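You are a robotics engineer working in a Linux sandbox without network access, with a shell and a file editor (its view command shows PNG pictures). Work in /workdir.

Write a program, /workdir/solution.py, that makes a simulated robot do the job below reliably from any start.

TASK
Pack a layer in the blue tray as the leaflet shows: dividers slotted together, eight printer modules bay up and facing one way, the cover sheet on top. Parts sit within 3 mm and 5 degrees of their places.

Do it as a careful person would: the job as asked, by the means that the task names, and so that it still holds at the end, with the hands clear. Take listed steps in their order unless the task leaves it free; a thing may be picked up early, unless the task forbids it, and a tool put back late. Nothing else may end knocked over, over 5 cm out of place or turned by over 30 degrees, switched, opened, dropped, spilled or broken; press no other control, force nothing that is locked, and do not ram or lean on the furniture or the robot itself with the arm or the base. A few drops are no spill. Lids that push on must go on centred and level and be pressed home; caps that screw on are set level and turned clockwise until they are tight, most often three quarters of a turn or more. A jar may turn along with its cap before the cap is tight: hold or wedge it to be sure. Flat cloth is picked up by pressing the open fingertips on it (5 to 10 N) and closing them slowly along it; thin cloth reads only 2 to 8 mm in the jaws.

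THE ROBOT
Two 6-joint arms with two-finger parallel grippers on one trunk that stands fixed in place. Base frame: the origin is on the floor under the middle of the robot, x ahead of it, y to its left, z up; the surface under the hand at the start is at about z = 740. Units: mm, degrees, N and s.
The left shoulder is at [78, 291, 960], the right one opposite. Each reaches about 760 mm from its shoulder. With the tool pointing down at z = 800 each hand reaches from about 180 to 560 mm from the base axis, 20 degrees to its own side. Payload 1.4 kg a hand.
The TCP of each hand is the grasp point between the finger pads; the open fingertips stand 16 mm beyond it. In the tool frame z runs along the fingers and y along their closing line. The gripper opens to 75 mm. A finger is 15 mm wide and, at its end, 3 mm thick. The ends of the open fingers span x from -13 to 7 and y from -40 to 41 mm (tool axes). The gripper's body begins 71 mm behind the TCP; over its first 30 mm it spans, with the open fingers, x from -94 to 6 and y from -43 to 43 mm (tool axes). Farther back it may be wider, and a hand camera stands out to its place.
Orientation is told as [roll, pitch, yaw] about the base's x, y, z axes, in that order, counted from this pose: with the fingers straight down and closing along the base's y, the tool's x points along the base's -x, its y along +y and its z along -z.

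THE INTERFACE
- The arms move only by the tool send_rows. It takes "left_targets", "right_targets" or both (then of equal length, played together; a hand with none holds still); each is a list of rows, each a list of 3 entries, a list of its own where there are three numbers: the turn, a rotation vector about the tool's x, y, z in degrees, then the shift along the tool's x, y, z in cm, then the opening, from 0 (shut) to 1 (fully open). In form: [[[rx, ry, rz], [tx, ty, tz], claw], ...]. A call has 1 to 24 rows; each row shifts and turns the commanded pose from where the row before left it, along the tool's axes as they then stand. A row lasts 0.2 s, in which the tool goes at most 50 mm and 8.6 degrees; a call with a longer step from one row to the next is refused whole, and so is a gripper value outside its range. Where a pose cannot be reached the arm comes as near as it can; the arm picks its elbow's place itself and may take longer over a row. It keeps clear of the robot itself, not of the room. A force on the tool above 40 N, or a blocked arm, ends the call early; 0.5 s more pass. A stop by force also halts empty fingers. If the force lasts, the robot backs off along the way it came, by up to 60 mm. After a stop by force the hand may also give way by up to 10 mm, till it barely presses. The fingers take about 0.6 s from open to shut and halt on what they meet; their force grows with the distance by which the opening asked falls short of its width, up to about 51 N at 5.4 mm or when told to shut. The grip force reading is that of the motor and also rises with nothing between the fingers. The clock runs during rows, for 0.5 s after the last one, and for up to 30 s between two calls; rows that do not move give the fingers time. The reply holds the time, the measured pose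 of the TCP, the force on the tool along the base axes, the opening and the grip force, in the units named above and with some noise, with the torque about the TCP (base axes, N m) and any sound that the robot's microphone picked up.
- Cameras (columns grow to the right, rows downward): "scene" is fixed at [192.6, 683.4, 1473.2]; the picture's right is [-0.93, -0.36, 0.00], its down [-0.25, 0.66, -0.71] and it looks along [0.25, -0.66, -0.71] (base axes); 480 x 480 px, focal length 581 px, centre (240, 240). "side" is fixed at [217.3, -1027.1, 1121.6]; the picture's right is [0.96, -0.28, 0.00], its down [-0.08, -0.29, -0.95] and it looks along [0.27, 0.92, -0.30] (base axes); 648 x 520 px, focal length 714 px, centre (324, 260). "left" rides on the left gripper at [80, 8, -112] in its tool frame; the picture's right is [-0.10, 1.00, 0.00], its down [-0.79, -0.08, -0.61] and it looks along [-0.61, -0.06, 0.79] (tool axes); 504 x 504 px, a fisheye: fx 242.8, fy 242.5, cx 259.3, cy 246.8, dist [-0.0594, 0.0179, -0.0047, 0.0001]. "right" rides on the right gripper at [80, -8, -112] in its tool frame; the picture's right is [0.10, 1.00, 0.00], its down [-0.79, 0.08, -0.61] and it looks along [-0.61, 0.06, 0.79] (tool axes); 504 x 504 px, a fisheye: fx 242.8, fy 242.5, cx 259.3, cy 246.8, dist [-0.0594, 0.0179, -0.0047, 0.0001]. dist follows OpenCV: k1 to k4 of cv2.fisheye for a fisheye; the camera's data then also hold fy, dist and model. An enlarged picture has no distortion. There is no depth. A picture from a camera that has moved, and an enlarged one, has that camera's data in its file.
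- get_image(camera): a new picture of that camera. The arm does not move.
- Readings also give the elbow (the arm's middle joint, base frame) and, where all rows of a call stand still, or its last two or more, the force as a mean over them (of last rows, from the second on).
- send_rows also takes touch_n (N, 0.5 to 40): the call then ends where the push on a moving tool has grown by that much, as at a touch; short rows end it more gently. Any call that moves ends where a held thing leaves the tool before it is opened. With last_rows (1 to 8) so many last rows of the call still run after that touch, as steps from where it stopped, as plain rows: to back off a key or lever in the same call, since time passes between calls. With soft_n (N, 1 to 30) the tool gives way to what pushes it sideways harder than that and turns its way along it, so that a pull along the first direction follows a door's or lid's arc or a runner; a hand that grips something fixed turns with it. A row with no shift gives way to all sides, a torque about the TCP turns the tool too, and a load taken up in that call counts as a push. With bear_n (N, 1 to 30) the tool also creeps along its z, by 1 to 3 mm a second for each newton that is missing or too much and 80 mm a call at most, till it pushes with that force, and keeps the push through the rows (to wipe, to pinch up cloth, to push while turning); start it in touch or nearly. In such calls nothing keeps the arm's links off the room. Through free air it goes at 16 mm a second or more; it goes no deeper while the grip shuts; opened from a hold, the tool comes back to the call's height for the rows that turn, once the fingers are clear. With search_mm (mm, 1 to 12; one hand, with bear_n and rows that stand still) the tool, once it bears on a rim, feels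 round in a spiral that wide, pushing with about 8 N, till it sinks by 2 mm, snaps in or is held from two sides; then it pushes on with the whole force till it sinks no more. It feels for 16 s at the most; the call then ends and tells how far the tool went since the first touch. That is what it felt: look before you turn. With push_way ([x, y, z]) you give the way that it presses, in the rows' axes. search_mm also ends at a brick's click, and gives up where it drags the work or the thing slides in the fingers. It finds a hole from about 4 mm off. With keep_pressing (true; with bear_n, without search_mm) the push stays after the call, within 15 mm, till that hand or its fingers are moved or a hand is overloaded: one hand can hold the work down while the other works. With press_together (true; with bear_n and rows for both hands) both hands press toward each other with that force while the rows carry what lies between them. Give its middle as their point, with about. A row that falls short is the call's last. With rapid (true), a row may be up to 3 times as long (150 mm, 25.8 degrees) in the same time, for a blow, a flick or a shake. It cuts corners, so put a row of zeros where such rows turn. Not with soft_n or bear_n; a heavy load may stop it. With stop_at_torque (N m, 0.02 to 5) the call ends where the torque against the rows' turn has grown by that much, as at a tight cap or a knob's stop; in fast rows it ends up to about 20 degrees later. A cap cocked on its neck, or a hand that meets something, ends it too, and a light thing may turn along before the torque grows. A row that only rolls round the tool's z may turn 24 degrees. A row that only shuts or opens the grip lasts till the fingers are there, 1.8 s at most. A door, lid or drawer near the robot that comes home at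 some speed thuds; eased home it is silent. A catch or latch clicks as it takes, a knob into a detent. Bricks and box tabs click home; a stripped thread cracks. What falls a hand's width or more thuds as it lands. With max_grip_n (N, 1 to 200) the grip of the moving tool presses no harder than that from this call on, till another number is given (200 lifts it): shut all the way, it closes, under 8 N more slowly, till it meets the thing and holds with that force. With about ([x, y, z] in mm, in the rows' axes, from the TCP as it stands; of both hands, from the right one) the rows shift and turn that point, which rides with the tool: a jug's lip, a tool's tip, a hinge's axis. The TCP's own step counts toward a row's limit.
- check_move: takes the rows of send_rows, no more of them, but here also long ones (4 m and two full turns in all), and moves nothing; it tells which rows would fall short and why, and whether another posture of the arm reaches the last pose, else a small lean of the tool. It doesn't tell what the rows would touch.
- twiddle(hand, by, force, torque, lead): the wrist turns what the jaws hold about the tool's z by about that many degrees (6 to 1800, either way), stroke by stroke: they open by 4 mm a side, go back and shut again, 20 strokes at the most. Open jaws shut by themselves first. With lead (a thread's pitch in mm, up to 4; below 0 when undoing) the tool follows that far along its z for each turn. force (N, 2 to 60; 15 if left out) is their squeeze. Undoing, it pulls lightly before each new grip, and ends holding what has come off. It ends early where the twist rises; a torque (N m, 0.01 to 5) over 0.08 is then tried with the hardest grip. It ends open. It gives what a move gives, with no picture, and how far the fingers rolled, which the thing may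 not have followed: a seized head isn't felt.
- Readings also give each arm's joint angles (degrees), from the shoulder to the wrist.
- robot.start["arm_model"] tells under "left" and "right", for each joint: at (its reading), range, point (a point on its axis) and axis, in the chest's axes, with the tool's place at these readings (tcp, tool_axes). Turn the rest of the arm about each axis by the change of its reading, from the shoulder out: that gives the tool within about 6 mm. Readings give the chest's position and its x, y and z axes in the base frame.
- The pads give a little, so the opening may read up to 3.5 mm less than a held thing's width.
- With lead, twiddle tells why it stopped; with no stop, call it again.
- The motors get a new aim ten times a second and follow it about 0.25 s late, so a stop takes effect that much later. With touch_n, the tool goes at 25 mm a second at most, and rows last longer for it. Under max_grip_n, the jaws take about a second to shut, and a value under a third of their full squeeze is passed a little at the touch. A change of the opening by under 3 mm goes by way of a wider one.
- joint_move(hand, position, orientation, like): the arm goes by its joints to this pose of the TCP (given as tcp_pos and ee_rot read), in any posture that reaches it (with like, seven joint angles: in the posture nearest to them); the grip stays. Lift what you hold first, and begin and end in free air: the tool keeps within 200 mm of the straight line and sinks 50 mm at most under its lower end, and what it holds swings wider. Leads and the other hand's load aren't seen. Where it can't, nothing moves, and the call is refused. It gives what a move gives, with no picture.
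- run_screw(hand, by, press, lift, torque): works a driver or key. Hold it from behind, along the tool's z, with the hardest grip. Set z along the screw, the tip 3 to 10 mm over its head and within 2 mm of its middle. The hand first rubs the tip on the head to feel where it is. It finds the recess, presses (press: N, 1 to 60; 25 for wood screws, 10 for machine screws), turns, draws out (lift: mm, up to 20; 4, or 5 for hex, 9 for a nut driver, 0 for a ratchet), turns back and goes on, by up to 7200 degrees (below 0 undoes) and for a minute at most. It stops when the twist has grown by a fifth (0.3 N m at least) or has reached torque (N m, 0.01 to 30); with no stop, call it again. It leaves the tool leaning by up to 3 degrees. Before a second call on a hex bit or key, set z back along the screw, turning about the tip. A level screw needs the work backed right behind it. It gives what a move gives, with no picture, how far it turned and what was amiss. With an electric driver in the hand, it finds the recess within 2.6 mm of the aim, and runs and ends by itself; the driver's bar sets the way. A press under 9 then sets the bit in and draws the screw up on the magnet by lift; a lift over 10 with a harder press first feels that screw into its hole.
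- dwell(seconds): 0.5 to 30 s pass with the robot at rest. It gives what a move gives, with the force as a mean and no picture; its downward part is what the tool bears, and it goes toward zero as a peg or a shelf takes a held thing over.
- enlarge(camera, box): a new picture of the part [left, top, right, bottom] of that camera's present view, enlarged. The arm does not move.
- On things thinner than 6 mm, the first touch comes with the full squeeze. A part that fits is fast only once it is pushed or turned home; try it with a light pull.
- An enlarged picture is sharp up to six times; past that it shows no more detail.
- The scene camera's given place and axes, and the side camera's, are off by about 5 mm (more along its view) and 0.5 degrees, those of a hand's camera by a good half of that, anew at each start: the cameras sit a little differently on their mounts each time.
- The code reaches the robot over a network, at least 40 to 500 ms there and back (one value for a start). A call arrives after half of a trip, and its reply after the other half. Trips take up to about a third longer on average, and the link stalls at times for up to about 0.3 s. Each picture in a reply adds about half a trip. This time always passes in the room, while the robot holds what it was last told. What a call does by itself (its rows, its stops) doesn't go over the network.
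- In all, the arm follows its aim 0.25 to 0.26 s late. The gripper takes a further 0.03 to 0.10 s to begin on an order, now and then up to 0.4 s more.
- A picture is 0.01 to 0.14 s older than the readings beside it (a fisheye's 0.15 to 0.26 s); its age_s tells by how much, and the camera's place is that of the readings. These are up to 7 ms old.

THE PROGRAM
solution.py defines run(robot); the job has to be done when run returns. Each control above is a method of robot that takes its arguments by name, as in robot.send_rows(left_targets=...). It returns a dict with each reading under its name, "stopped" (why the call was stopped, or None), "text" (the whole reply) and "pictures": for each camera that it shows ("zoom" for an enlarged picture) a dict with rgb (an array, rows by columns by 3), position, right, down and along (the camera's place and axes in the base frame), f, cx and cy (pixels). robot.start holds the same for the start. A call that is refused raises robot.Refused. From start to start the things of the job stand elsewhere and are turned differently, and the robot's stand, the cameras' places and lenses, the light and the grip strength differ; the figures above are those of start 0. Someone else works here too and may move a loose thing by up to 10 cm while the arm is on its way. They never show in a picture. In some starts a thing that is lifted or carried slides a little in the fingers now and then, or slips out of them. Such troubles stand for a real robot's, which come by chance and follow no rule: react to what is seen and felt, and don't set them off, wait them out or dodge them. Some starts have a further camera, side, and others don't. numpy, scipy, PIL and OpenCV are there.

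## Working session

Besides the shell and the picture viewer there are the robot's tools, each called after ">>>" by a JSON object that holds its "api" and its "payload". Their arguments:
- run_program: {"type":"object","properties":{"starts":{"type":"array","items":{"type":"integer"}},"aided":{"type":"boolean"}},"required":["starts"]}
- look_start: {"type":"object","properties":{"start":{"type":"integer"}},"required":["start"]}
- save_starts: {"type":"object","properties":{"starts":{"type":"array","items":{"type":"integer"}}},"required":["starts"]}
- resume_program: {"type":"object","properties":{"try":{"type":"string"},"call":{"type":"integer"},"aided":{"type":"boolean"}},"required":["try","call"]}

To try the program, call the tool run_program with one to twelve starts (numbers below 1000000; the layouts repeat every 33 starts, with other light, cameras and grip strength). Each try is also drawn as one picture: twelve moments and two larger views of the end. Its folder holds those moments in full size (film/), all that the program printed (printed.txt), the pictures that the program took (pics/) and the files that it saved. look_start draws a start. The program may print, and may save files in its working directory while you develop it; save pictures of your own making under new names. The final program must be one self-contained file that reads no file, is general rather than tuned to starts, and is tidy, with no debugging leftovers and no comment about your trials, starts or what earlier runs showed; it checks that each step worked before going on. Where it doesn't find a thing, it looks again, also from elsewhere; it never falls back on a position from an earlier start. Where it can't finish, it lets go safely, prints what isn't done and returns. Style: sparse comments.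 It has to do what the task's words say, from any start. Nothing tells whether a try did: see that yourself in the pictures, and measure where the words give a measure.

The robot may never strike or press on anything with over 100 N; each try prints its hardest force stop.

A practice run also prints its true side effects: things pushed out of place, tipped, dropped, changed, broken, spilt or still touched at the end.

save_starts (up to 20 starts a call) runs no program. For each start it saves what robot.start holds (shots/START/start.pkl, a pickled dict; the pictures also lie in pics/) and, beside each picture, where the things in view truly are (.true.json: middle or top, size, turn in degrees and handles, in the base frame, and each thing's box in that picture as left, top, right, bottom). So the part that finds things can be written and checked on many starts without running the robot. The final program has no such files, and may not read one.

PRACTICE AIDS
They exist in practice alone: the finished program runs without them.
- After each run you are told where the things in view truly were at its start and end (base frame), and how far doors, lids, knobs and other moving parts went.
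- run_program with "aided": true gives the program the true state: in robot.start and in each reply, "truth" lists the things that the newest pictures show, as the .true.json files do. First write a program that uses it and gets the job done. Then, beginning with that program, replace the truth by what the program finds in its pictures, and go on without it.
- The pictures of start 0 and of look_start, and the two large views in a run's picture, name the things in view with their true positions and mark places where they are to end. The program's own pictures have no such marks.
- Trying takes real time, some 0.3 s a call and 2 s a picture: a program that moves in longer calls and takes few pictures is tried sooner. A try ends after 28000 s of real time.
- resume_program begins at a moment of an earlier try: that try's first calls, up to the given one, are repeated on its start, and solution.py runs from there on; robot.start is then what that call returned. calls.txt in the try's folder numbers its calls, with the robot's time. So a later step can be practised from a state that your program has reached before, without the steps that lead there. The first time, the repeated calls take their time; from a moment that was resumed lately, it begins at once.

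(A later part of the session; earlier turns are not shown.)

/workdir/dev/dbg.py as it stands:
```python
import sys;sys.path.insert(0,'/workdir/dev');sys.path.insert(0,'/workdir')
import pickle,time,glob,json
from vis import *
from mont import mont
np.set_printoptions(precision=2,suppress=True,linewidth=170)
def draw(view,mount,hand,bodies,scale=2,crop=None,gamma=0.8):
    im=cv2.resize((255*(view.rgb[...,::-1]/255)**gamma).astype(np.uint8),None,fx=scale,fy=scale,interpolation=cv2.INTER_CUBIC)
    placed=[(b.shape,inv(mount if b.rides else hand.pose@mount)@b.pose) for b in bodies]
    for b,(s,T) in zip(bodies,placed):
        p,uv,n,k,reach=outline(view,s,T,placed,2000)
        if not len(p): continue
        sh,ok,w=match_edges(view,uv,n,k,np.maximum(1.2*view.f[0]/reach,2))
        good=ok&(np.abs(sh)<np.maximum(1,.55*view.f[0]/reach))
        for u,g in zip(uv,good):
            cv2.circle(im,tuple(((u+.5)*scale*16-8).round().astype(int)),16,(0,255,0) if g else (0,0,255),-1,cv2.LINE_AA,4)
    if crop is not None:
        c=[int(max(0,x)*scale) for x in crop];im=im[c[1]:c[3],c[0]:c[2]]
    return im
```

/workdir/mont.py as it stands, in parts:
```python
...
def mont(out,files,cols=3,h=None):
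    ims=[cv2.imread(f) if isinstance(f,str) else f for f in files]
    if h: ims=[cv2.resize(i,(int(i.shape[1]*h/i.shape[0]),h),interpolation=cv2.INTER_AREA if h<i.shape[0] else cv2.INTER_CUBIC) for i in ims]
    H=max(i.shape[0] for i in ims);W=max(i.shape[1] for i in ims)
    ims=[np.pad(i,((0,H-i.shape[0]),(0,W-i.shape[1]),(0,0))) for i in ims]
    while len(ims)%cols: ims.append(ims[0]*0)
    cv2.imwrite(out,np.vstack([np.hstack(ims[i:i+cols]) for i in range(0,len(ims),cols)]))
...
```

View /workdir/start0/pics/000_scene.png

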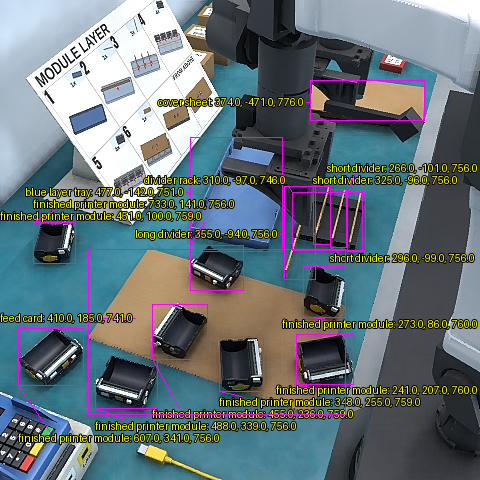

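```bash
cd /workdir; sed -n '/^def run/,$p' solution.py; cat dev/t.py; cat dev/kinfit.py; cat mont.py; head -40 truth.txt
```

```text
def run(robot):
    np.set_printoptions(precision=2,suppress=True,linewidth=160)
    R=A(robot,'right');rng=np.random.default_rng(2)
    R.sync([400,-250,900],[0,0,0])
    D=np.array([.25,.85,.5,.6,.5,.5]);rec=[]
    home=ik('right',rpy_frame([480,-180,830],[0,-12,0]))
    R.goq(home)
    def do(path,mode,par):
        q0=R.q();R.send([fk('right',p) for p in path]);rec.append((mode,par,q0,R.q(),np.array(path),R.last['right_force'],R.last['right_wrist_torque']))
    for mode,n in (('p1',40),('p2',30),('dither',24),('dither2',24),('ramp',30)):
        for i in range(n):
            q=R.q();sg=np.where(q-home+rng.normal(0,.5,6)>0,-1,1)
            if mode=='p1': a=sg*D*rng.uniform(1,3,6);do([q+a,q],mode,a)
            if mode=='p2': a=sg*D*rng.uniform(.8,2.2,6);do([q+a,q+a,q],mode,a)
            if mode=='dither':
                t=home+rng.uniform(-.4,.4,6);do([t+D*s for s in(2.6,-2.4,2.2,-2,1.8,-1.6,1.4,-1.2,0)],mode,t)
            if mode=='dither2':
                t=home+rng.uniform(-.4,.4,6);do([t+D*s for s in(1.6,1.6,-1.45,-1.45,1.3,1.3,-1.15,-1.15,1,1,-.85,-.85,0)],mode,t)
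            if mode=='ramp':
                t=q+sg*rng.uniform(1,2.5,6);a=q+sg*D*.8;b=t+sg*D;do([a+(b-a)*k/3 for k in range(4)]+[b,t],mode,t)
    pickle.dump(rec,open('rec.pkl','wb'))
from dbg import *
D=np.array([.25,.85,.5,.6,.5,.5])
im=np.full((6*200,6*260,3),255,np.uint8)
for si,s in enumerate((0,1,5)):
    rec=pickle.load(open(f'runs/008_start{s}/rec.pkl','rb'))
    for mi,mode in enumerate(('p1','p2')):
        for r in rec:
            if r[0]!=mode: continue
            for j in range(6):
                x=int((si*2+mi)*260+130+r[1][j]/D[j]*42);y=int(j*200+100-np.clip((r[3]-r[2])[j],-1,1)*95)
                cv2.circle(im,(x,y),2,(0,0,0),-1)
    for mode in('dither','dither2','ramp'):
        E=np.array([r[3]-r[1] for r in rec if r[0]==mode]);C=np.array([fk('right',r[3])[:3,3]-fk('right',r[1])[:3,3] for r in rec if r[0]==mode])
        sg=np.sign([r[1]-r[2] for r in rec if r[0]==mode])
        print(s,mode,'mean',E.mean(0),'std',E.std(0),'cart',C.std(0))
        if mode=='ramp': print('   +',np.array([E[sg[:,j]>0,j].mean() for j in range(6)]),np.array([E[sg[:,j]>0,j].std() for j in range(6)]),'-',np.array([E[sg[:,j]<0,j].mean() for j in range(6)]),np.array([E[sg[:,j]<0,j].std() for j in range(6)]))
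for j in range(6):
    cv2.line(im,(0,j*200+100),(1560,j*200+100),(200,200,200));cv2.line(im,(0,j*200),(1560,j*200),(0,0,255));cv2.line(im,(j*260,0),(j*260,1200),(0,0,255))
cv2.imwrite('m.png',im)
from dbg import *
from scipy.optimize import least_squares
out=pickle.load(open('dev/kinerr.pkl','rb'))
def grav(q):
    sh,el,j4,wr,T=chain('right',q);R1=rz(q[0]);R4=R1@ry(q[1]+q[2]+q[3]-180)
    axes=[np.array([0,0,1.]),R1[:,1],R1[:,1],R1[:,1],R4[:,0],-T[:3,2]];pts=[root('right'),sh,el,j4,wr,wr]
    ms=[(1,1.47,(sh+el)/2),(2,0.98,(el+j4)/2),(3,0.47,j4*.2+wr*.8),(4,0.40,wr+T[:3,2]*15),(5,0.65,apply(T,[-38,0,-90]))]
    return np.array([sum(m*9.81e-3*np.cross(c-pts[j],[0,0,-1])@axes[j] for k,m,c in ms if k>=j) for j in range(6)])
for s in out:
    log,moves=pickle.load(open(f'runs/006_start{s}/right_log.pkl','rb'));log=[e for e in log if e['box'] is None]
    D=[]
    for e,o in zip(log,out[s]):
        m=e['move'];play=np.zeros(6)
        for a,b in zip(moves[:m],moves[1:m+1]): play=np.clip(play+(b['q']-a['q'])/.18,-1,1)
        er=untwist(inv(fk('right',o[0]))@o[1])
        if np.abs(er[:3]).max()<8.5 and o[3]>.85: D.append((o[0],o[1],np.maximum(o[2],[.3]*3+[.1]*3),play,grav(o[0]),o[5]))
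    def res(x):
        r=[]
        for q,T,sp,play,tau,tr in D:
            qt=q+x[:6]+x[6:12]*tau-x[12:18]*np.where(np.abs(tau)>[9,.3,.3,.1,.1,.1],-np.sign(tau),play)
            M=fk('right',qt)@twist(x[18:24])
            W=tr@frame([x[24],x[25],0],rz(x[26]))@inv(tr)
            r+=list(untwist(inv(M)@W@T)/sp)
        return np.r_[r,x[:6]/1,x[6:12]/[1,.2,.2,1,1,1],x[12:18]/.3,x[18:21]/2.5,x[21:24]/.3,x[24:27]/.4]
    f=least_squares(res,np.zeros(27),loss='soft_l1');x=f.x
    print(s,len(D),'off',x[:6],'comp',x[6:12],'play',x[12:18],'mount',x[18:24])
    R=f.fun[:len(D)*6].reshape(-1,6)*np.array([d[2] for d in D]);print('   rms',R.std(0),'max',np.abs(R).max(0))
    if s==0: print(np.array([d[4] for d in D[:6]]))
    E=np.array([m['qc']-m['q'] for m in moves]);dq=np.diff([m['q'] for m in moves],axis=0)
    big=np.array([m['tag']=='big' for m in moves])[1:]
    if s<2:
      for j in range(6): print('  j',j,'+',np.sort(E[1:][big&(dq[:,j]>1),j]),'-',np.sort(E[1:][big&(dq[:,j]<-1),j]))
      sw=[m for m in moves if m['tag']=='sweep']
      print(np.c_[np.array([m['qc']-m['q'] for m in sw]),np.diff([moves[-25]['q']]+[m['q'] for m in sw],axis=0)][:17])
import sys,cv2,numpy as np
def mont(out,files,cols=3,h=None):
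    ims=[cv2.imread(f) if isinstance(f,str) else f for f in files]
    if h: ims=[cv2.resize(i,(int(i.shape[1]*h/i.shape[0]),h),interpolation=cv2.INTER_AREA if h<i.shape[0] else cv2.INTER_CUBIC) for i in ims]
    H=max(i.shape[0] for i in ims);W=max(i.shape[1] for i in ims)
    ims=[np.pad(i,((0,H-i.shape[0]),(0,W-i.shape[1]),(0,0))) for i in ims]
    while len(ims)%cols: ims.append(ims[0]*0)
    cv2.imwrite(out,np.vstack([np.hstack(ims[i:i+cols]) for i in range(0,len(ims),cols)]))
if __name__=='__main__':
    mont(sys.argv[1],sys.argv[4:],int(sys.argv[2]),int(sys.argv[3]))
===== 0 ['scene', 'right', 'left', 'side'] [295.1, 161.2, 1021.3] [305.2, -136.5, 978.2] [0.0, 0.1, 960.0] [ 192.6  683.4 1473.2]
   lue layer tray [477.0, -142.0, 751.0] [331.0, 143.0, 22.0] 96.0 0 sclerisi
   cover sheet [374.0, -471.0, 776.0] [340.0, 152.0, 3.0] 7.0 0 sclerisi
   divider rack [310.0, -97.0, 746.0] [120.0, 112.0, 13.0] -85.0 0 sclerisi
   feed card [410.0, 185.0, 741.0] [200.0, 350.0, 3.0] -90.0 0 sclerisi
   printer module [241.0, 207.0, 760.0] [71.0, 60.0, 32.0] 35.0 23 sclerisi
   printer module [273.0, 86.0, 760.0] [71.0, 60.0, 32.0] 97.0 22 sclerisi
   printer module [348.0, 255.0, 759.0] [71.0, 60.0, 32.0] 116.0 0 sclerisi
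   printer module [451.0, 100.0, 759.0] [71.0, 60.0, 32.0] -11.0 0 sclerisi
   printer module [455.0, 236.0, 759.0] [71.0, 60.0, 32.0] -94.0 0 sclerisi
   printer module [488.0, 339.0, 756.0] [71.0, 60.0, 32.0] 4.0 0 sclerisi
   printer module [607.0, 341.0, 756.0] [71.0, 60.0, 32.0] 75.0 0 sclerisi
   printer module [733.0, 141.0, 756.0] [71.0, 60.0, 32.0] 114.0 0 sclerisi
   long divider [355.0, -94.0, 756.0] [324.0, 3.0, 22.0] -85.0 0 sclerisi
   short divider [266.0, -101.0, 756.0] [136.0, 3.0, 22.0] -85.0 0 sclerisi
   short divider [296.0, -99.0, 756.0] [136.0, 3.0, 22.0] -85.0 0 sclerisi
   short divider [325.0, -96.0, 756.0] [136.0, 3.0, 22.0] -85.0 0 sclerisi
===== 1 ['scene', 'right', 'left', 'side'] [299.7, 556.8, 955.7] [322.0, -84.2, 955.5] [0.1, -0.0, 960.0] [ 582.8  806.1 1573. ]
   lue layer tray [484.0, -74.0, 751.0] [331.0, 143.0, 22.0] -97.0 0 sclerisi
   cover sheet [394.0, -411.0, 776.0] [340.0, 152.0, 3.0] -8.0 0 sclerisi
   divider rack [308.0, -132.0, 746.0] [120.0, 112.0, 13.0] -90.0 0 sclerisi
   printer module [275.0, 97.0, 756.0] [71.0, 60.0, 32.0] 30.0 0 sclerisi
   printer module [306.0, 364.0, 758.0] [71.0, 60.0, 32.0] 107.0 7 sclerisi
   printer module [322.0, 250.0, 758.0] [71.0, 60.0, 32.0] -2.0 7 sclerisi
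   printer module [413.0, 338.0, 759.0] [71.0, 60.0, 32.0] -96.0 0 sclerisi
   printer module [441.0, 228.0, 759.0] [71.0, 60.0, 32.0] -88.0 0 sclerisi
   printer module [529.0, 229.0, 759.0] [71.0, 60.0, 32.0] -90.0 0 sclerisi
   printer module [633.0, 356.0, 760.0] [71.0, 60.0, 32.0] -103.0 20 sclerisi
   printer module [712.0, 169.0, 756.0] [71.0, 60.0, 32.0] 173.0 0 sclerisi
   long divider [353.0, -131.0, 756.0] [324.0, 3.0, 22.0] -90.0 0 sclerisi
   power lead [304.0, 600.0, 743.0] {'corners': [[242.0, 618.0, 742.0], [244.0, 582.0, 742.0], [383.0, 574.0, 746.0], [383.0, 626.0, 746.0]], 'top_z': 746.0} None None sclerisi
   short divider [263.0, -132.0, 756.0] [136.0, 3.0, 22.0] -90.0 0 sclerisi
   short divider [293.0, -132.0, 756.0] [136.0, 3.0, 22.0] -90.0 0 sclerisi
   short divider [323.0, -132.0, 756.0] [136.0, 3.0, 22.0] -90.0 0 sclerisi
===== 2 ['scene', 'right', 'left', 'side'] [275.2, -5.5, 956.2] [276.7, -322.4, 1031.7] [-0.0, -0.0, 960.1] [-102.6 -863.5 1547.4]
   lue layer tray [406.0, -286.0, 751.0] [331.0, 143.0, 22.0] -93.0 0 sclerisi
   cover sheet [354.0, -567.0, 776.0] [340.0, 152.0, 3.0] 4.0 0 sclerisi
   divider rack [240.0, -268.0, 746.0] [120.0, 112.0, 13.0] -84.0 0 sclerisi
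   feed card [360.0, 35.0, 741.0] [200.0, 350.0, 3.0] -90.0 0 sclerisi
   printer module [186.0, 76.0, 759.0] [71.0, 60.0, 32.0] -80.0 0 sclerisi
```

```bash
cd /workdir; sed -i 's/do(\[t+D\*s for s in/do([t+D*SG*s for s in/; s/^    D=np.array(\[.25,.85,.5,.6,.5,.5\]);rec=\[\]/    D=np.array([.25,.85,.5,.6,.5,.5]);rec=[];SG=np.array([1,1,-1,-1,1,1])/' solution.py; sed -i "s/        q0=R.q();R.send(\[fk('right',p) for p in path\]);rec.append(\(.*\))$/        q0=R.q();R.send([fk('right',p) for p in path]);rec.append(\1);pickle.dump(rec,open('rec.pkl','wb'))/" solution.py; sed -n '/^def run/,$p' solution.py
```

```text
def run(robot):
    np.set_printoptions(precision=2,suppress=True,linewidth=160)
    R=A(robot,'right');rng=np.random.default_rng(2)
    R.sync([400,-250,900],[0,0,0])
    D=np.array([.25,.85,.5,.6,.5,.5]);rec=[];SG=np.array([1,1,-1,-1,1,1])
    home=ik('right',rpy_frame([480,-180,830],[0,-12,0]))
    R.goq(home)
    def do(path,mode,par):
        q0=R.q();R.send([fk('right',p) for p in path]);rec.append((mode,par,q0,R.q(),np.array(path),R.last['right_force'],R.last['right_wrist_torque']));pickle.dump(rec,open('rec.pkl','wb'))
    for mode,n in (('p1',40),('p2',30),('dither',24),('dither2',24),('ramp',30)):
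        for i in range(n):
            q=R.q();sg=np.where(q-home+rng.normal(0,.5,6)>0,-1,1)
            if mode=='p1': a=sg*D*rng.uniform(1,3,6);do([q+a,q],mode,a)
            if mode=='p2': a=sg*D*rng.uniform(.8,2.2,6);do([q+a,q+a,q],mode,a)
            if mode=='dither':
                t=home+rng.uniform(-.4,.4,6);do([t+D*SG*s for s in(2.6,-2.4,2.2,-2,1.8,-1.6,1.4,-1.2,0)],mode,t)
            if mode=='dither2':
                t=home+rng.uniform(-.4,.4,6);do([t+D*SG*s for s in(1.6,1.6,-1.45,-1.45,1.3,1.3,-1.15,-1.15,1,1,-.85,-.85,0)],mode,t)
            if mode=='ramp':
                t=q+sg*rng.uniform(1,2.5,6);a=q+sg*D*.8;b=t+sg*D;do([a+(b-a)*k/3 for k in range(4)]+[b,t],mode,t)
    pickle.dump(rec,open('rec.pkl','wb'))
```

>>> {"api": "run_program", "payload": {"starts": [0,1,5]}}

```text
start 0: the program ran to its end; ended at 292 s after 150 calls; force stops 0; side effects: none; picture: runs/009_start0/film.png
truly, at the start (base frame, mm): blue layer tray middle [477.0, -142.0, 751.0], turned 96.0 degrees; long divider middle [355.0, -94.0, 756.0], turned -85.0 degrees; short divider middle [325.0, -96.0, 756.0], turned -85.0 degrees; short divider middle [296.0, -99.0, 756.0], turned -85.0 degrees; short divider middle [266.0, -101.0, 756.0], turned -85.0 degrees; finished printer module middle [241.0, 207.0, 760.0], turned 35.0 degrees; finished printer module middle [273.0, 86.0, 760.0], turned 97.0 degrees; finished printer module middle [348.0, 255.0, 759.0], turned 116.0 degrees; finished printer module middle [451.0, 100.0, 759.0], turned -11.0 degrees; finished printer module middle [455.0, 236.0, 759.0], turned -94.0 degrees; finished printer module middle [488.0, 339.0, 756.0], turned 4.0 degrees; finished printer module middle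 [607.0, 341.0, 756.0], turned 75.0 degrees; finished printer module middle [733.0, 141.0, 756.0], turned 114.0 degrees; cover sheet middle [374.0, -471.0, 776.0], turned 7.0 degrees; divider rack middle [310.0, -97.0, 746.0], turned -85.0 degrees; feed card middle [410.0, 185.0, 741.0], turned -90.0 degrees
truly, at the end (base frame, mm): blue layer tray middle [477.0, -142.0, 751.0], turned 96.0 degrees; long divider middle [355.0, -94.0, 756.0], turned -85.0 degrees; short divider middle [325.0, -96.0, 756.0], turned -85.0 degrees; short divider middle [296.0, -99.0, 756.0], turned -85.0 degrees; short divider middle [266.0, -101.0, 756.0], turned -85.0 degrees; finished printer module middle [241.0, 207.0, 760.0], turned 35.0 degrees; finished printer module middle [273.0, 86.0, 760.0], turned 97.0 degrees; finished printer module middle [348.0, 255.0, 759.0], turned 116.0 degrees; finished printer module middle [451.0, 100.0, 759.0], turned -11.0 degrees; finished printer module middle [455.0, 236.0, 759.0], turned -94.0 degrees; finished printer module middle [488.0, 339.0, 756.0], turned 4.0 degrees; finished printer module middle [607.0, 341.0, 756.0], turned 75.0 degrees; finished printer module middle [733.0, 141.0, 756.0], turned 114.0 degrees; cover sheet middle [374.0, -471.0, 776.0], turned 7.0 degrees; divider rack middle [310.0, -97.0, 746.0], turned -85.0 degrees; layer leaflet middle [731.0, -168.0, 873.0], turned -91.0 degrees
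sync 1.2 [ 0.04  0.85 -0.7  -0.14 -0.15  0.32]

start 1: the program ran to its end; ended at 288 s after 150 calls; force stops 0; side effects: none; picture: runs/009_start1/film.png
truly, at the start (base frame, mm): blue layer tray middle [484.0, -74.0, 751.0], turned -97.0 degrees; long divider middle [353.0, -131.0, 756.0], turned -90.0 degrees; short divider middle [323.0, -132.0, 756.0], turned -90.0 degrees; short divider middle [293.0, -132.0, 756.0], turned -90.0 degrees; short divider middle [263.0, -132.0, 756.0], turned -90.0 degrees; finished printer module middle [322.0, 250.0, 758.0], turned -2.0 degrees; finished printer module middle [275.0, 97.0, 756.0], turned 30.0 degrees; finished printer module middle [306.0, 364.0, 758.0], turned 107.0 degrees; finished printer module middle [441.0, 228.0, 759.0], turned -88.0 degrees; finished printer module middle [413.0, 338.0, 759.0], turned -96.0 degrees; finished printer module middle [529.0, 229.0, 759.0], turned -90.0 degrees; finished printer module middle [633.0, 356.0, 760.0], turned -103.0 degrees; finished printer module middle [712.0, 169.0, 756.0], turned 173.0 degrees; cover sheet middle [394.0, -411.0, 776.0], turned -8.0 degrees; power lead middle [304.0, 600.0, 743.0]; divider rack middle [308.0, -132.0, 746.0], turned -90.0 degrees
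truly, at the end (base frame, mm): blue layer tray middle [484.0, -74.0, 751.0], turned -97.0 degrees; long divider middle [353.0, -131.0, 756.0], turned -90.0 degrees; short divider middle [323.0, -132.0, 756.0], turned -90.0 degrees; short divider middle [293.0, -132.0, 756.0], turned -90.0 degrees; short divider middle [263.0, -132.0, 756.0], turned -90.0 degrees; finished printer module middle [322.0, 250.0, 758.0], turned -2.0 degrees; finished printer module middle [275.0, 97.0, 756.0], turned 30.0 degrees; finished printer module middle [306.0, 364.0, 758.0], turned 107.0 degrees; finished printer module middle [441.0, 228.0, 759.0], turned -88.0 degrees; finished printer module middle [413.0, 338.0, 759.0], turned -96.0 degrees; finished printer module middle [529.0, 229.0, 759.0], turned -90.0 degrees; finished printer module middle [633.0, 356.0, 760.0], turned -103.0 degrees; finished printer module middle [712.0, 169.0, 756.0], turned 173.0 degrees; cover sheet middle [394.0, -411.0, 776.0], turned -8.0 degrees; divider rack middle [308.0, -132.0, 746.0], turned -90.0 degrees; power lead middle [304.0, 600.0, 743.0]
sync 1.2 [ 0.2   0.71  0.45 -0.13 -0.24  0.49]

start 5: the program ran to its end; ended at 265 s after 150 calls; force stops 0; side effects: none; picture: runs/009_start5/film.png
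truly, at the start (base frame, mm): blue layer tray middle [531.0, -193.0, 751.0], turned 92.0 degrees; long divider middle [402.0, -166.0, 756.0], turned -82.0 degrees; short divider middle [373.0, -170.0, 756.0], turned -82.0 degrees; short divider middle [343.0, -175.0, 756.0], turned -82.0 degrees; short divider middle [313.0, -179.0, 756.0], turned -82.0 degrees; finished printer module middle [351.0, 267.0, 759.0], turned -89.0 degrees; finished printer module middle [538.0, 52.0, 756.0], turned 105.0 degrees; finished printer module middle [429.0, 316.0, 760.0], turned 78.0 degrees; finished printer module middle [362.0, 165.0, 759.0], turned 24.0 degrees; finished printer module middle [527.0, 282.0, 759.0], turned -89.0 degrees; finished printer module middle [535.0, 180.0, 759.0], turned -86.0 degrees; finished printer module middle [632.0, 342.0, 758.0], turned -19.0 degrees; finished printer module middle [649.0, 189.0, 758.0], turned 14.0 degrees; cover sheet middle [447.0, -440.0, 776.0], turned -6.0 degrees; divider rack middle [358.0, -172.0, 746.0], turned -82.0 degrees; feed card middle [486.0, 227.0, 741.0], turned -85.0 degrees
truly, at the end (base frame, mm): blue layer tray middle [531.0, -193.0, 751.0], turned 92.0 degrees; long divider middle [402.0, -166.0, 756.0], turned -82.0 degrees; short divider middle [373.0, -170.0, 756.0], turned -82.0 degrees; short divider middle [343.0, -175.0, 756.0], turned -82.0 degrees; short divider middle [313.0, -179.0, 756.0], turned -82.0 degrees; finished printer module middle [351.0, 267.0, 759.0], turned -89.0 degrees; finished printer module middle [538.0, 52.0, 756.0], turned 105.0 degrees; finished printer module middle [429.0, 316.0, 760.0], turned 78.0 degrees; finished printer module middle [362.0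, 165.0, 759.0], turned 24.0 degrees; finished printer module middle [527.0, 282.0, 759.0], turned -89.0 degrees; finished printer module middle [535.0, 180.0, 759.0], turned -86.0 degrees; finished printer module middle [632.0, 342.0, 758.0], turned -19.0 degrees; finished printer module middle [649.0, 189.0, 758.0], turned 14.0 degrees; cover sheet middle [447.0, -440.0, 776.0], turned -6.0 degrees; divider rack middle [358.0, -172.0, 746.0], turned -82.0 degrees; feed card middle [486.0, 227.0, 741.0], turned -85.0 degrees
sync 1.1 [-0.09  0.89 -0.86 -0.13 -0.11  0.38]
```

```bash
cd /workdir; sed -i 's/runs\/008_/runs\/009_/' dev/t.py; python dev/t.py
```

```text
0 dither mean [ 0.02 -0.01  0.51 -0.09 -0.09 -0.03] std [0.09 0.12 0.16 0.15 0.08 0.09] cart [0.75 0.64 0.57]
0 dither2 mean [-0.05  0.07  0.48 -0.14 -0.06  0.08] std [0.08 0.12 0.16 0.14 0.08 0.1 ] cart [0.75 0.6  0.73]
0 ramp mean [-0.05  0.17  0.32 -0.22 -0.    0.16] std [0.11 0.17 0.19 0.17 0.15 0.14] cart [0.66 0.85 1.18]
   + [-0.14  0.07  0.36 -0.22 -0.08  0.05] [0.07 0.1  0.17 0.18 0.11 0.11] - [ 0.03  0.28  0.3  -0.22  0.1   0.24] [0.06 0.16 0.2  0.15 0.13 0.1 ]
1 dither mean [ 0.06  0.14  0.19  0.11 -0.12 -0.11] std [0.11 0.22 0.32 0.25 0.11 0.1 ] cart [1.17 0.77 1.07]
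1 dither2 mean [ 0.01  0.17  0.21  0.14 -0.03  0.  ] std [0.11 0.16 0.33 0.25 0.1  0.12] cart [1.54 0.9  1.38]
1 ramp mean [-0.02  0.03  0.43 -0.15 -0.04  0.08] std [0.12 0.24 0.23 0.18 0.23 0.1 ] cart [0.93 1.06 1.33]
   + [-0.12 -0.13  0.41 -0.1  -0.23  0.05] [0.09 0.17 0.21 0.2  0.1  0.09] - [ 0.06  0.21  0.44 -0.21  0.2   0.11] [0.07 0.18 0.24 0.12 0.09 0.11]
5 dither mean [ 0.04  0.37 -0.2   0.28  0.01 -0.07] std [0.1  0.12 0.19 0.16 0.12 0.11] cart [0.83 0.75 0.63]
5 dither2 mean [ 0.    0.39 -0.23  0.34  0.02 -0.03] std [0.1  0.14 0.24 0.16 0.09 0.11] cart [1.27 0.72 1.  ]
5 ramp mean [-0.02  0.56 -0.33  0.19 -0.02  0.05] std [0.1  0.2  0.22 0.18 0.28 0.12] cart [0.87 1.08 1.4 ]
   + [-0.09  0.39 -0.29  0.19 -0.28  0.01] [0.08 0.17 0.21 0.16 0.08 0.14] - [ 0.03  0.64 -0.39  0.19  0.25  0.08] [0.08 0.15 0.22 0.2  0.09 0.09]
```

View /workdir/m.png

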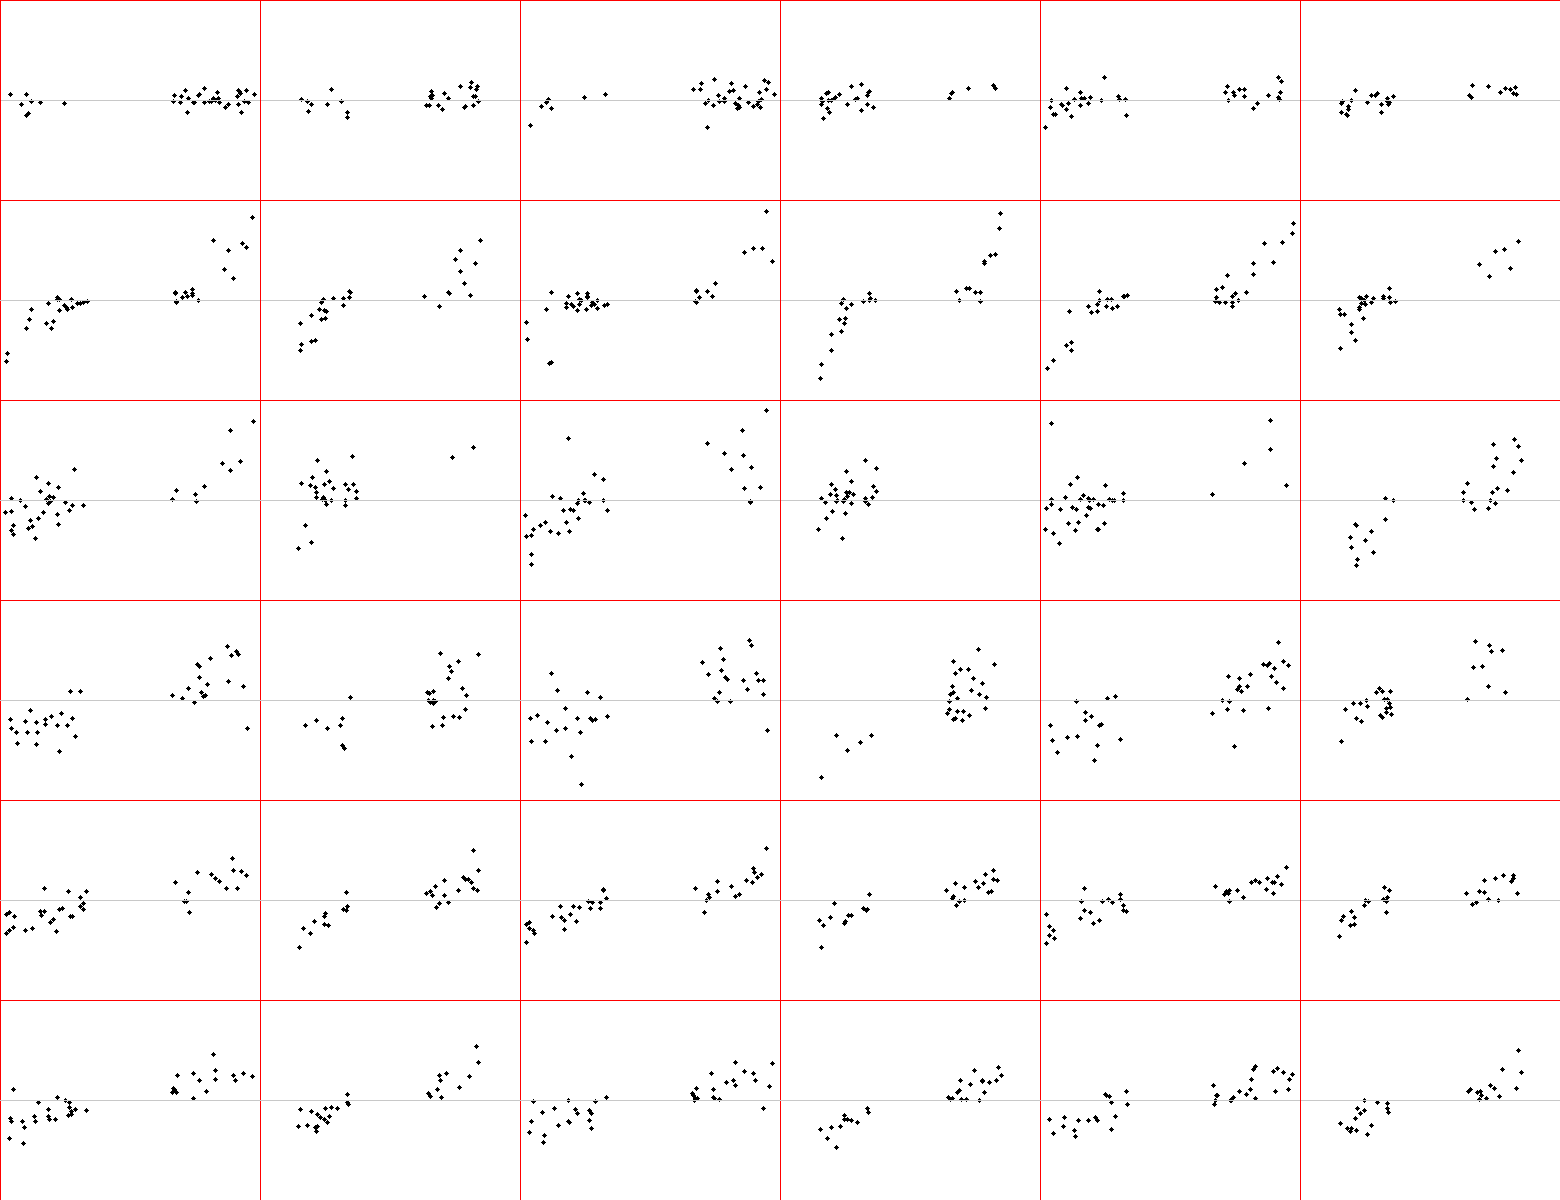

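```bash
cd /workdir; cat dev/ba_mod.py | head -62; python -c "
import pickle
log,m=pickle.load(open('runs/007_start0/left_log.pkl','rb'))
print([(i,e['tag'],e['box'] is not None) for i,e in enumerate(log)])
print(pickle.load(open('dev/modposes.pkl','rb')).keys() if isinstance(pickle.load(open('dev/modposes.pkl','rb')),dict) else type(pickle.load(open('dev/modposes.pkl','rb'))))
for s in ('right','left'):
    log=pickle.load(open(f'runs/005_start0/{s}_log.pkl','rb'))
    if isinstance(log,tuple): log=log[0]
    print([(i,e['tag'],e['box'] is not None) for i,e in enumerate(log)])
"
```

```text
import sys;sys.path.insert(0,'dev')
from kin import *
import pickle
from scipy.optimize import least_squares
np.set_printoptions(precision=2,suppress=True,linewidth=160)
L=[e for e in pickle.load(open('runs/007_start0/left_log.pkl','rb'))[0] if e['box'] is not None]
off={3:(140,170,0,0),6:(150,160,840,0),4:(140,180,0,840),14:(130,180,840,840)}
obs={3:{'-':dict(A=(497,77),B=(237,75),C=(135,120),D=(67,222),E=(66,332),F=(118,378),G=(265,378),H=(295,345),I=(487,345),J=(517,377),K=(672,376),L=(711,342),M=(700,178),N=(525,150)),
 '+':dict(F=(196,714),G=(287,713),H=(303,694),I=(427,692),J=(447,711),K=(555,710),L=(578,689),E=(156,676),i=(542,686),o=(578,686))},
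6:{'+':dict(A=(1096,67),B=(1365,66),C=(1471,110),D=(1551,212),E=(1565,319),F=(1520,369),G=(1372,371),H=(1335,338),I=(1141,338),J=(1110,371),K=(935,372),L=(897,343),M=(896,171),N=(1070,143),i=(976,408),o=(917,407)),
 '-':dict(F=(1366,730),G=(1273,732),H=(1251,713),I=(1120,714),J=(1100,737),K=(988,739),L=(958,712),E=(1399,689),i=(1007,713),o=(972,713))},
4:{'-':dict(E=(80,955),F=(125,963),G=(262,966),H=(297,962),I=(473,966),J=(508,972),K=(665,975),L=(697,972),i=(630,1037),o=(683,1038)),
 '+':dict(i=(576,1585),o=(614,1586),F=(177,1619),G=(288,1621),H=(305,1606),I=(447,1610),J=(470,1622),K=(595,1625),L=(617,1612),E=(140,1590))},
14:{'-':dict(o=(944,964),i=(950,1020),L=(895,957),E=(962,1542),F=(948,1500),G=(936,1360)),'+':dict(o=(1535,931),i=(1535,989),L=(1587,920),E=(1553,1520),F=(1565,1480),G=(1568,1345))}}
init=dict(A=(12,-16),B=(-14,-16),C=(-24,-11),D=(-29,-1),E=(-29,11),F=(-24,16),G=(-11,16),H=(-8,13),I=(8,13),J=(11,16),K=(25,16),L=(28,13),M=(28,-4),N=(14,-8),i=(21,17),o=(27,17))
names=list(init)
mods={3:(455,236,759,-94),6:(455,236,759,-94),4:(455,236,759,-94),14:(348,255,759,116)}
T0={}
for v in obs:
    p=L[v]['pic'];C=frame(p['position'],np.c_[p['right'],p['down'],p['along']]);m=mods[v]
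    T0[v]=inv(C)@frame(m[:3],rz(m[3]))
def px(v,uv):
    u0,v0,a,b=off[v];return np.array([(uv[0]-a+.5)/3-.5+u0,(uv[1]-b+.5)/3-.5+v0])
def unpack(x):
    Ts={v:T0[v]@frame(x[6*i:6*i+3],turn(x[6*i+3:6*i+6])) for i,v in enumerate(obs)}
    return Ts,x[24],x[25],{n:x[26+2*i:28+2*i] for i,n in enumerate(names)}
def res(x):
    Ts,a,w,P=unpack(x);r=[]
    for v in obs:
        p=L[v]['pic']
        for sg in obs[v]:
            for n,uv in obs[v][sg].items():
                X=apply(Ts[v],[(1 if sg=='+' else -1)*(w if n.islower() else a),*P[n]])
                r+=list(p['f']*X[:2]/X[2]+[p['cx']-.5,p['cy']-.5]-px(v,uv))
    r+=[10*(P['A'][1]+16),10*(P['B'][1]+16),10*(P['F'][1]-P['K'][1]),10*(P['E'][0]+30),10*(a-32)]
    return np.array(r)
x=np.r_[np.zeros(24),32,28,np.ravel([init[n] for n in names])]
s=least_squares(res,x,loss='soft_l1');Ts,a,w,P=unpack(s.x)
print(np.std(s.fun),a,w,{n:P[n].round(1).tolist() for n in P})
for i,v in enumerate(obs): print(v,s.x[6*i:6*i+6],np.linalg.norm(Ts[v][:3,3]),np.linalg.norm(T0[v][:3,3]))
pickle.dump(Ts,open('dev/modposes.pkl','wb'))
def hit(v,uv,axis,val):
    p=L[v]['pic'];u=px(v,uv);d=np.r_[(u-[p['cx']-.5,p['cy']-.5])/p['f'],1];Ti=inv(Ts[v]);d=Ti[:3,:3]@d;o=Ti[:3,3]
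    return o+d*(val-o[axis])/d[axis]
def tri(*vs):
    A=np.zeros((3,3));b=np.zeros(3)
    for v,uv in vs:
        p=L[v]['pic'];u=px(v,uv);d=np.r_[(u-[p['cx']-.5,p['cy']-.5])/p['f'],1];Ti=inv(Ts[v]);d=Ti[:3,:3]@d;d/=np.linalg.norm(d);M=np.eye(3)-np.outer(d,d);A+=M;b+=M@Ti[:3,3]
    return np.linalg.solve(A,b)
print('-x blockA top',tri((3,(153,302)),(4,(166,922)),(14,(926,1468))),tri((3,(270,302)),(4,(270,924)),(14,(917,1378))))
print('-x blockB top',tri((3,(382,291)),(4,(382,920)),(14,(904,1277))),tri((3,(470,291)),(4,(460,921)),(14,(899,1206))))
print('-x fins top',tri((3,(262,273)),(4,(280,912))),tri((3,(352,273)),(4,(352,914))))
print('-x blockC',tri((3,(686,262)),(4,(668,926))))
print('gear small',tri((3,(560,286)),(4,(547,905))),'gear big',tri((3,(636,208)),(4,(620,897))))
print('lever',tri((6,(948,340)),(14,(1618,972))),tri((6,(1060,340)),(14,(1615,1073))),tri((6,(950,366)),(4,(577,1628))))
print('+x blockA',tri((6,(1362,293)),(14,(1588,1350))),tri((6,(1481,292)),(14,(1585,1442))))
print('conn',tri((4,(708,1108)),(14,(1032,913))),tri((4,(704,1178)),(14,(1094,911))))
print('green',tri((4,(583,1055)),(14,(980,1067))),tri((4,(537,1556)),(14,(1505,1043)),(3,(506,660))),tri((4,(611,1056)),(14,(978,1038))))
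print('cap',tri((4,(529,1022)),(14,(950,1129))),tri((4,(680,1024)),(14,(938,967))),tri((4,(529,996)),(14,(928,1130))),tri((14,(1539,1100)),(3,(467,692))))
print('lip',tri((4,(93,980)),(14,(980,1533)),(3,(85,368))))
for n,v,x,pts in(('A-',3,-34.5,[(153,224),(270,302)]),('B-',3,-34.5,[(380,187),(470,291)]),('fin',3,-35,[(258,170),(352,273)]),('C-',3,-34.5,[(566,170),(686,262)]),('gs',3,-35.5,[(560,286),(600,286)]),('gb',3,-35.5,[(636,208),(690,208)]),('A+',6,34.5,[(1360,215),(1481,292)]),('C+',6,34.5,[(922,158),(1043,266)]),('lev',6,35.5,[(948,283),(1060,345)]),('yel',6,35,[(1280,170),(1406,170),(1280,103),(1113,171),(1113,219)])):
    print(n,[hit(v,p,0,x)[1:].round(1).tolist() for p in pts])
[(0, '(455, 236, 759) 0 -20', False), (1, '(455, 236, 759) 0 -20', True), (2, '(455, 236, 759) 0 -45', False), (3, '(455, 236, 759) 0 -45', True), (4, '(455, 236, 759) -45 -40', False), (5, '(455, 236, 759) -45 -40', True), (6, '(455, 236, 759) -90 -40', False), (7, '(455, 236, 759) -90 -40', True), (8, '(455, 236, 759) -90 0', False), (9, '(455, 236, 759) -90 0', True), (10, '(455, 236, 759) 45 -40', False), (11, '(455, 236, 759) 45 -40', True), (12, '(455, 236, 759) 90 -40', False), (13, '(455, 236, 759) 90 -40', True), (14, '(451, 100, 759) -10 -45', False), (15, '(451, 100, 759) -10 -45', True), (16, '(451, 100, 759) -100 -40', False), (17, '(451, 100, 759) -100 -40', True), (18, '(451, 100, 759) -60 -40', False), (19, '(451, 100, 759) -60 -40', True), (20, '(451, 100, 759) 50 -40', False), (21, '(451, 100, 759) 50 -40', True), (22, '(488, 339, 756) 4 -50', False), (23, '(488, 339, 756) 4 -50', True), (24, '(488, 339, 756) -86 -40', False), (25, '(488, 339, 756) -86 -40', True), (26, '(488, 339, 756) 94 -40', False), (27, '(488, 339, 756) 94 -40', True), (28, '(348, 255, 759) 26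 15', False), (29, '(348, 255, 759) 26 15', True), (30, '(348, 255, 759) 26 -35', False), (31, '(348, 255, 759) 26 -35', True), (32, '(348, 255, 759) -20 -40', False), (33, '(348, 255, 759) -20 -40', True), (34, '(348, 255, 759) 70 -40', False), (35, '(348, 255, 759) 70 -40', True)]
dict_keys([3, 6, 4, 14])
[(0, '', False), (1, '', True), (2, '', False), (3, '', True), (4, '', True), (5, '', True), (6, '', False), (7, '', True), (8, '', False), (9, '', True), (10, '', True), (11, '', False), (12, '', True), (13, '', True), (14, '', False), (15, '', True), (16, '', False), (17, '', True), (18, '', False), (19, '', True), (20, '', False), (21, '', True), (22, '', False), (23, '', True)]
[(0, '', False), (1, '', True), (2, '', True)]
```

```bash
cd /workdir; python -c "
from dev.dbg import *
log,m=pickle.load(open('runs/007_start0/left_log.pkl','rb'))
ims=[]
for i in (3,7,9,15,23,29):
    ims.append((255*(log[i]['pic']['rgb'][...,::-1]/255)**.7).astype(np.uint8))
mont('m.png',ims,3)
"
```

```text
(no output)
```

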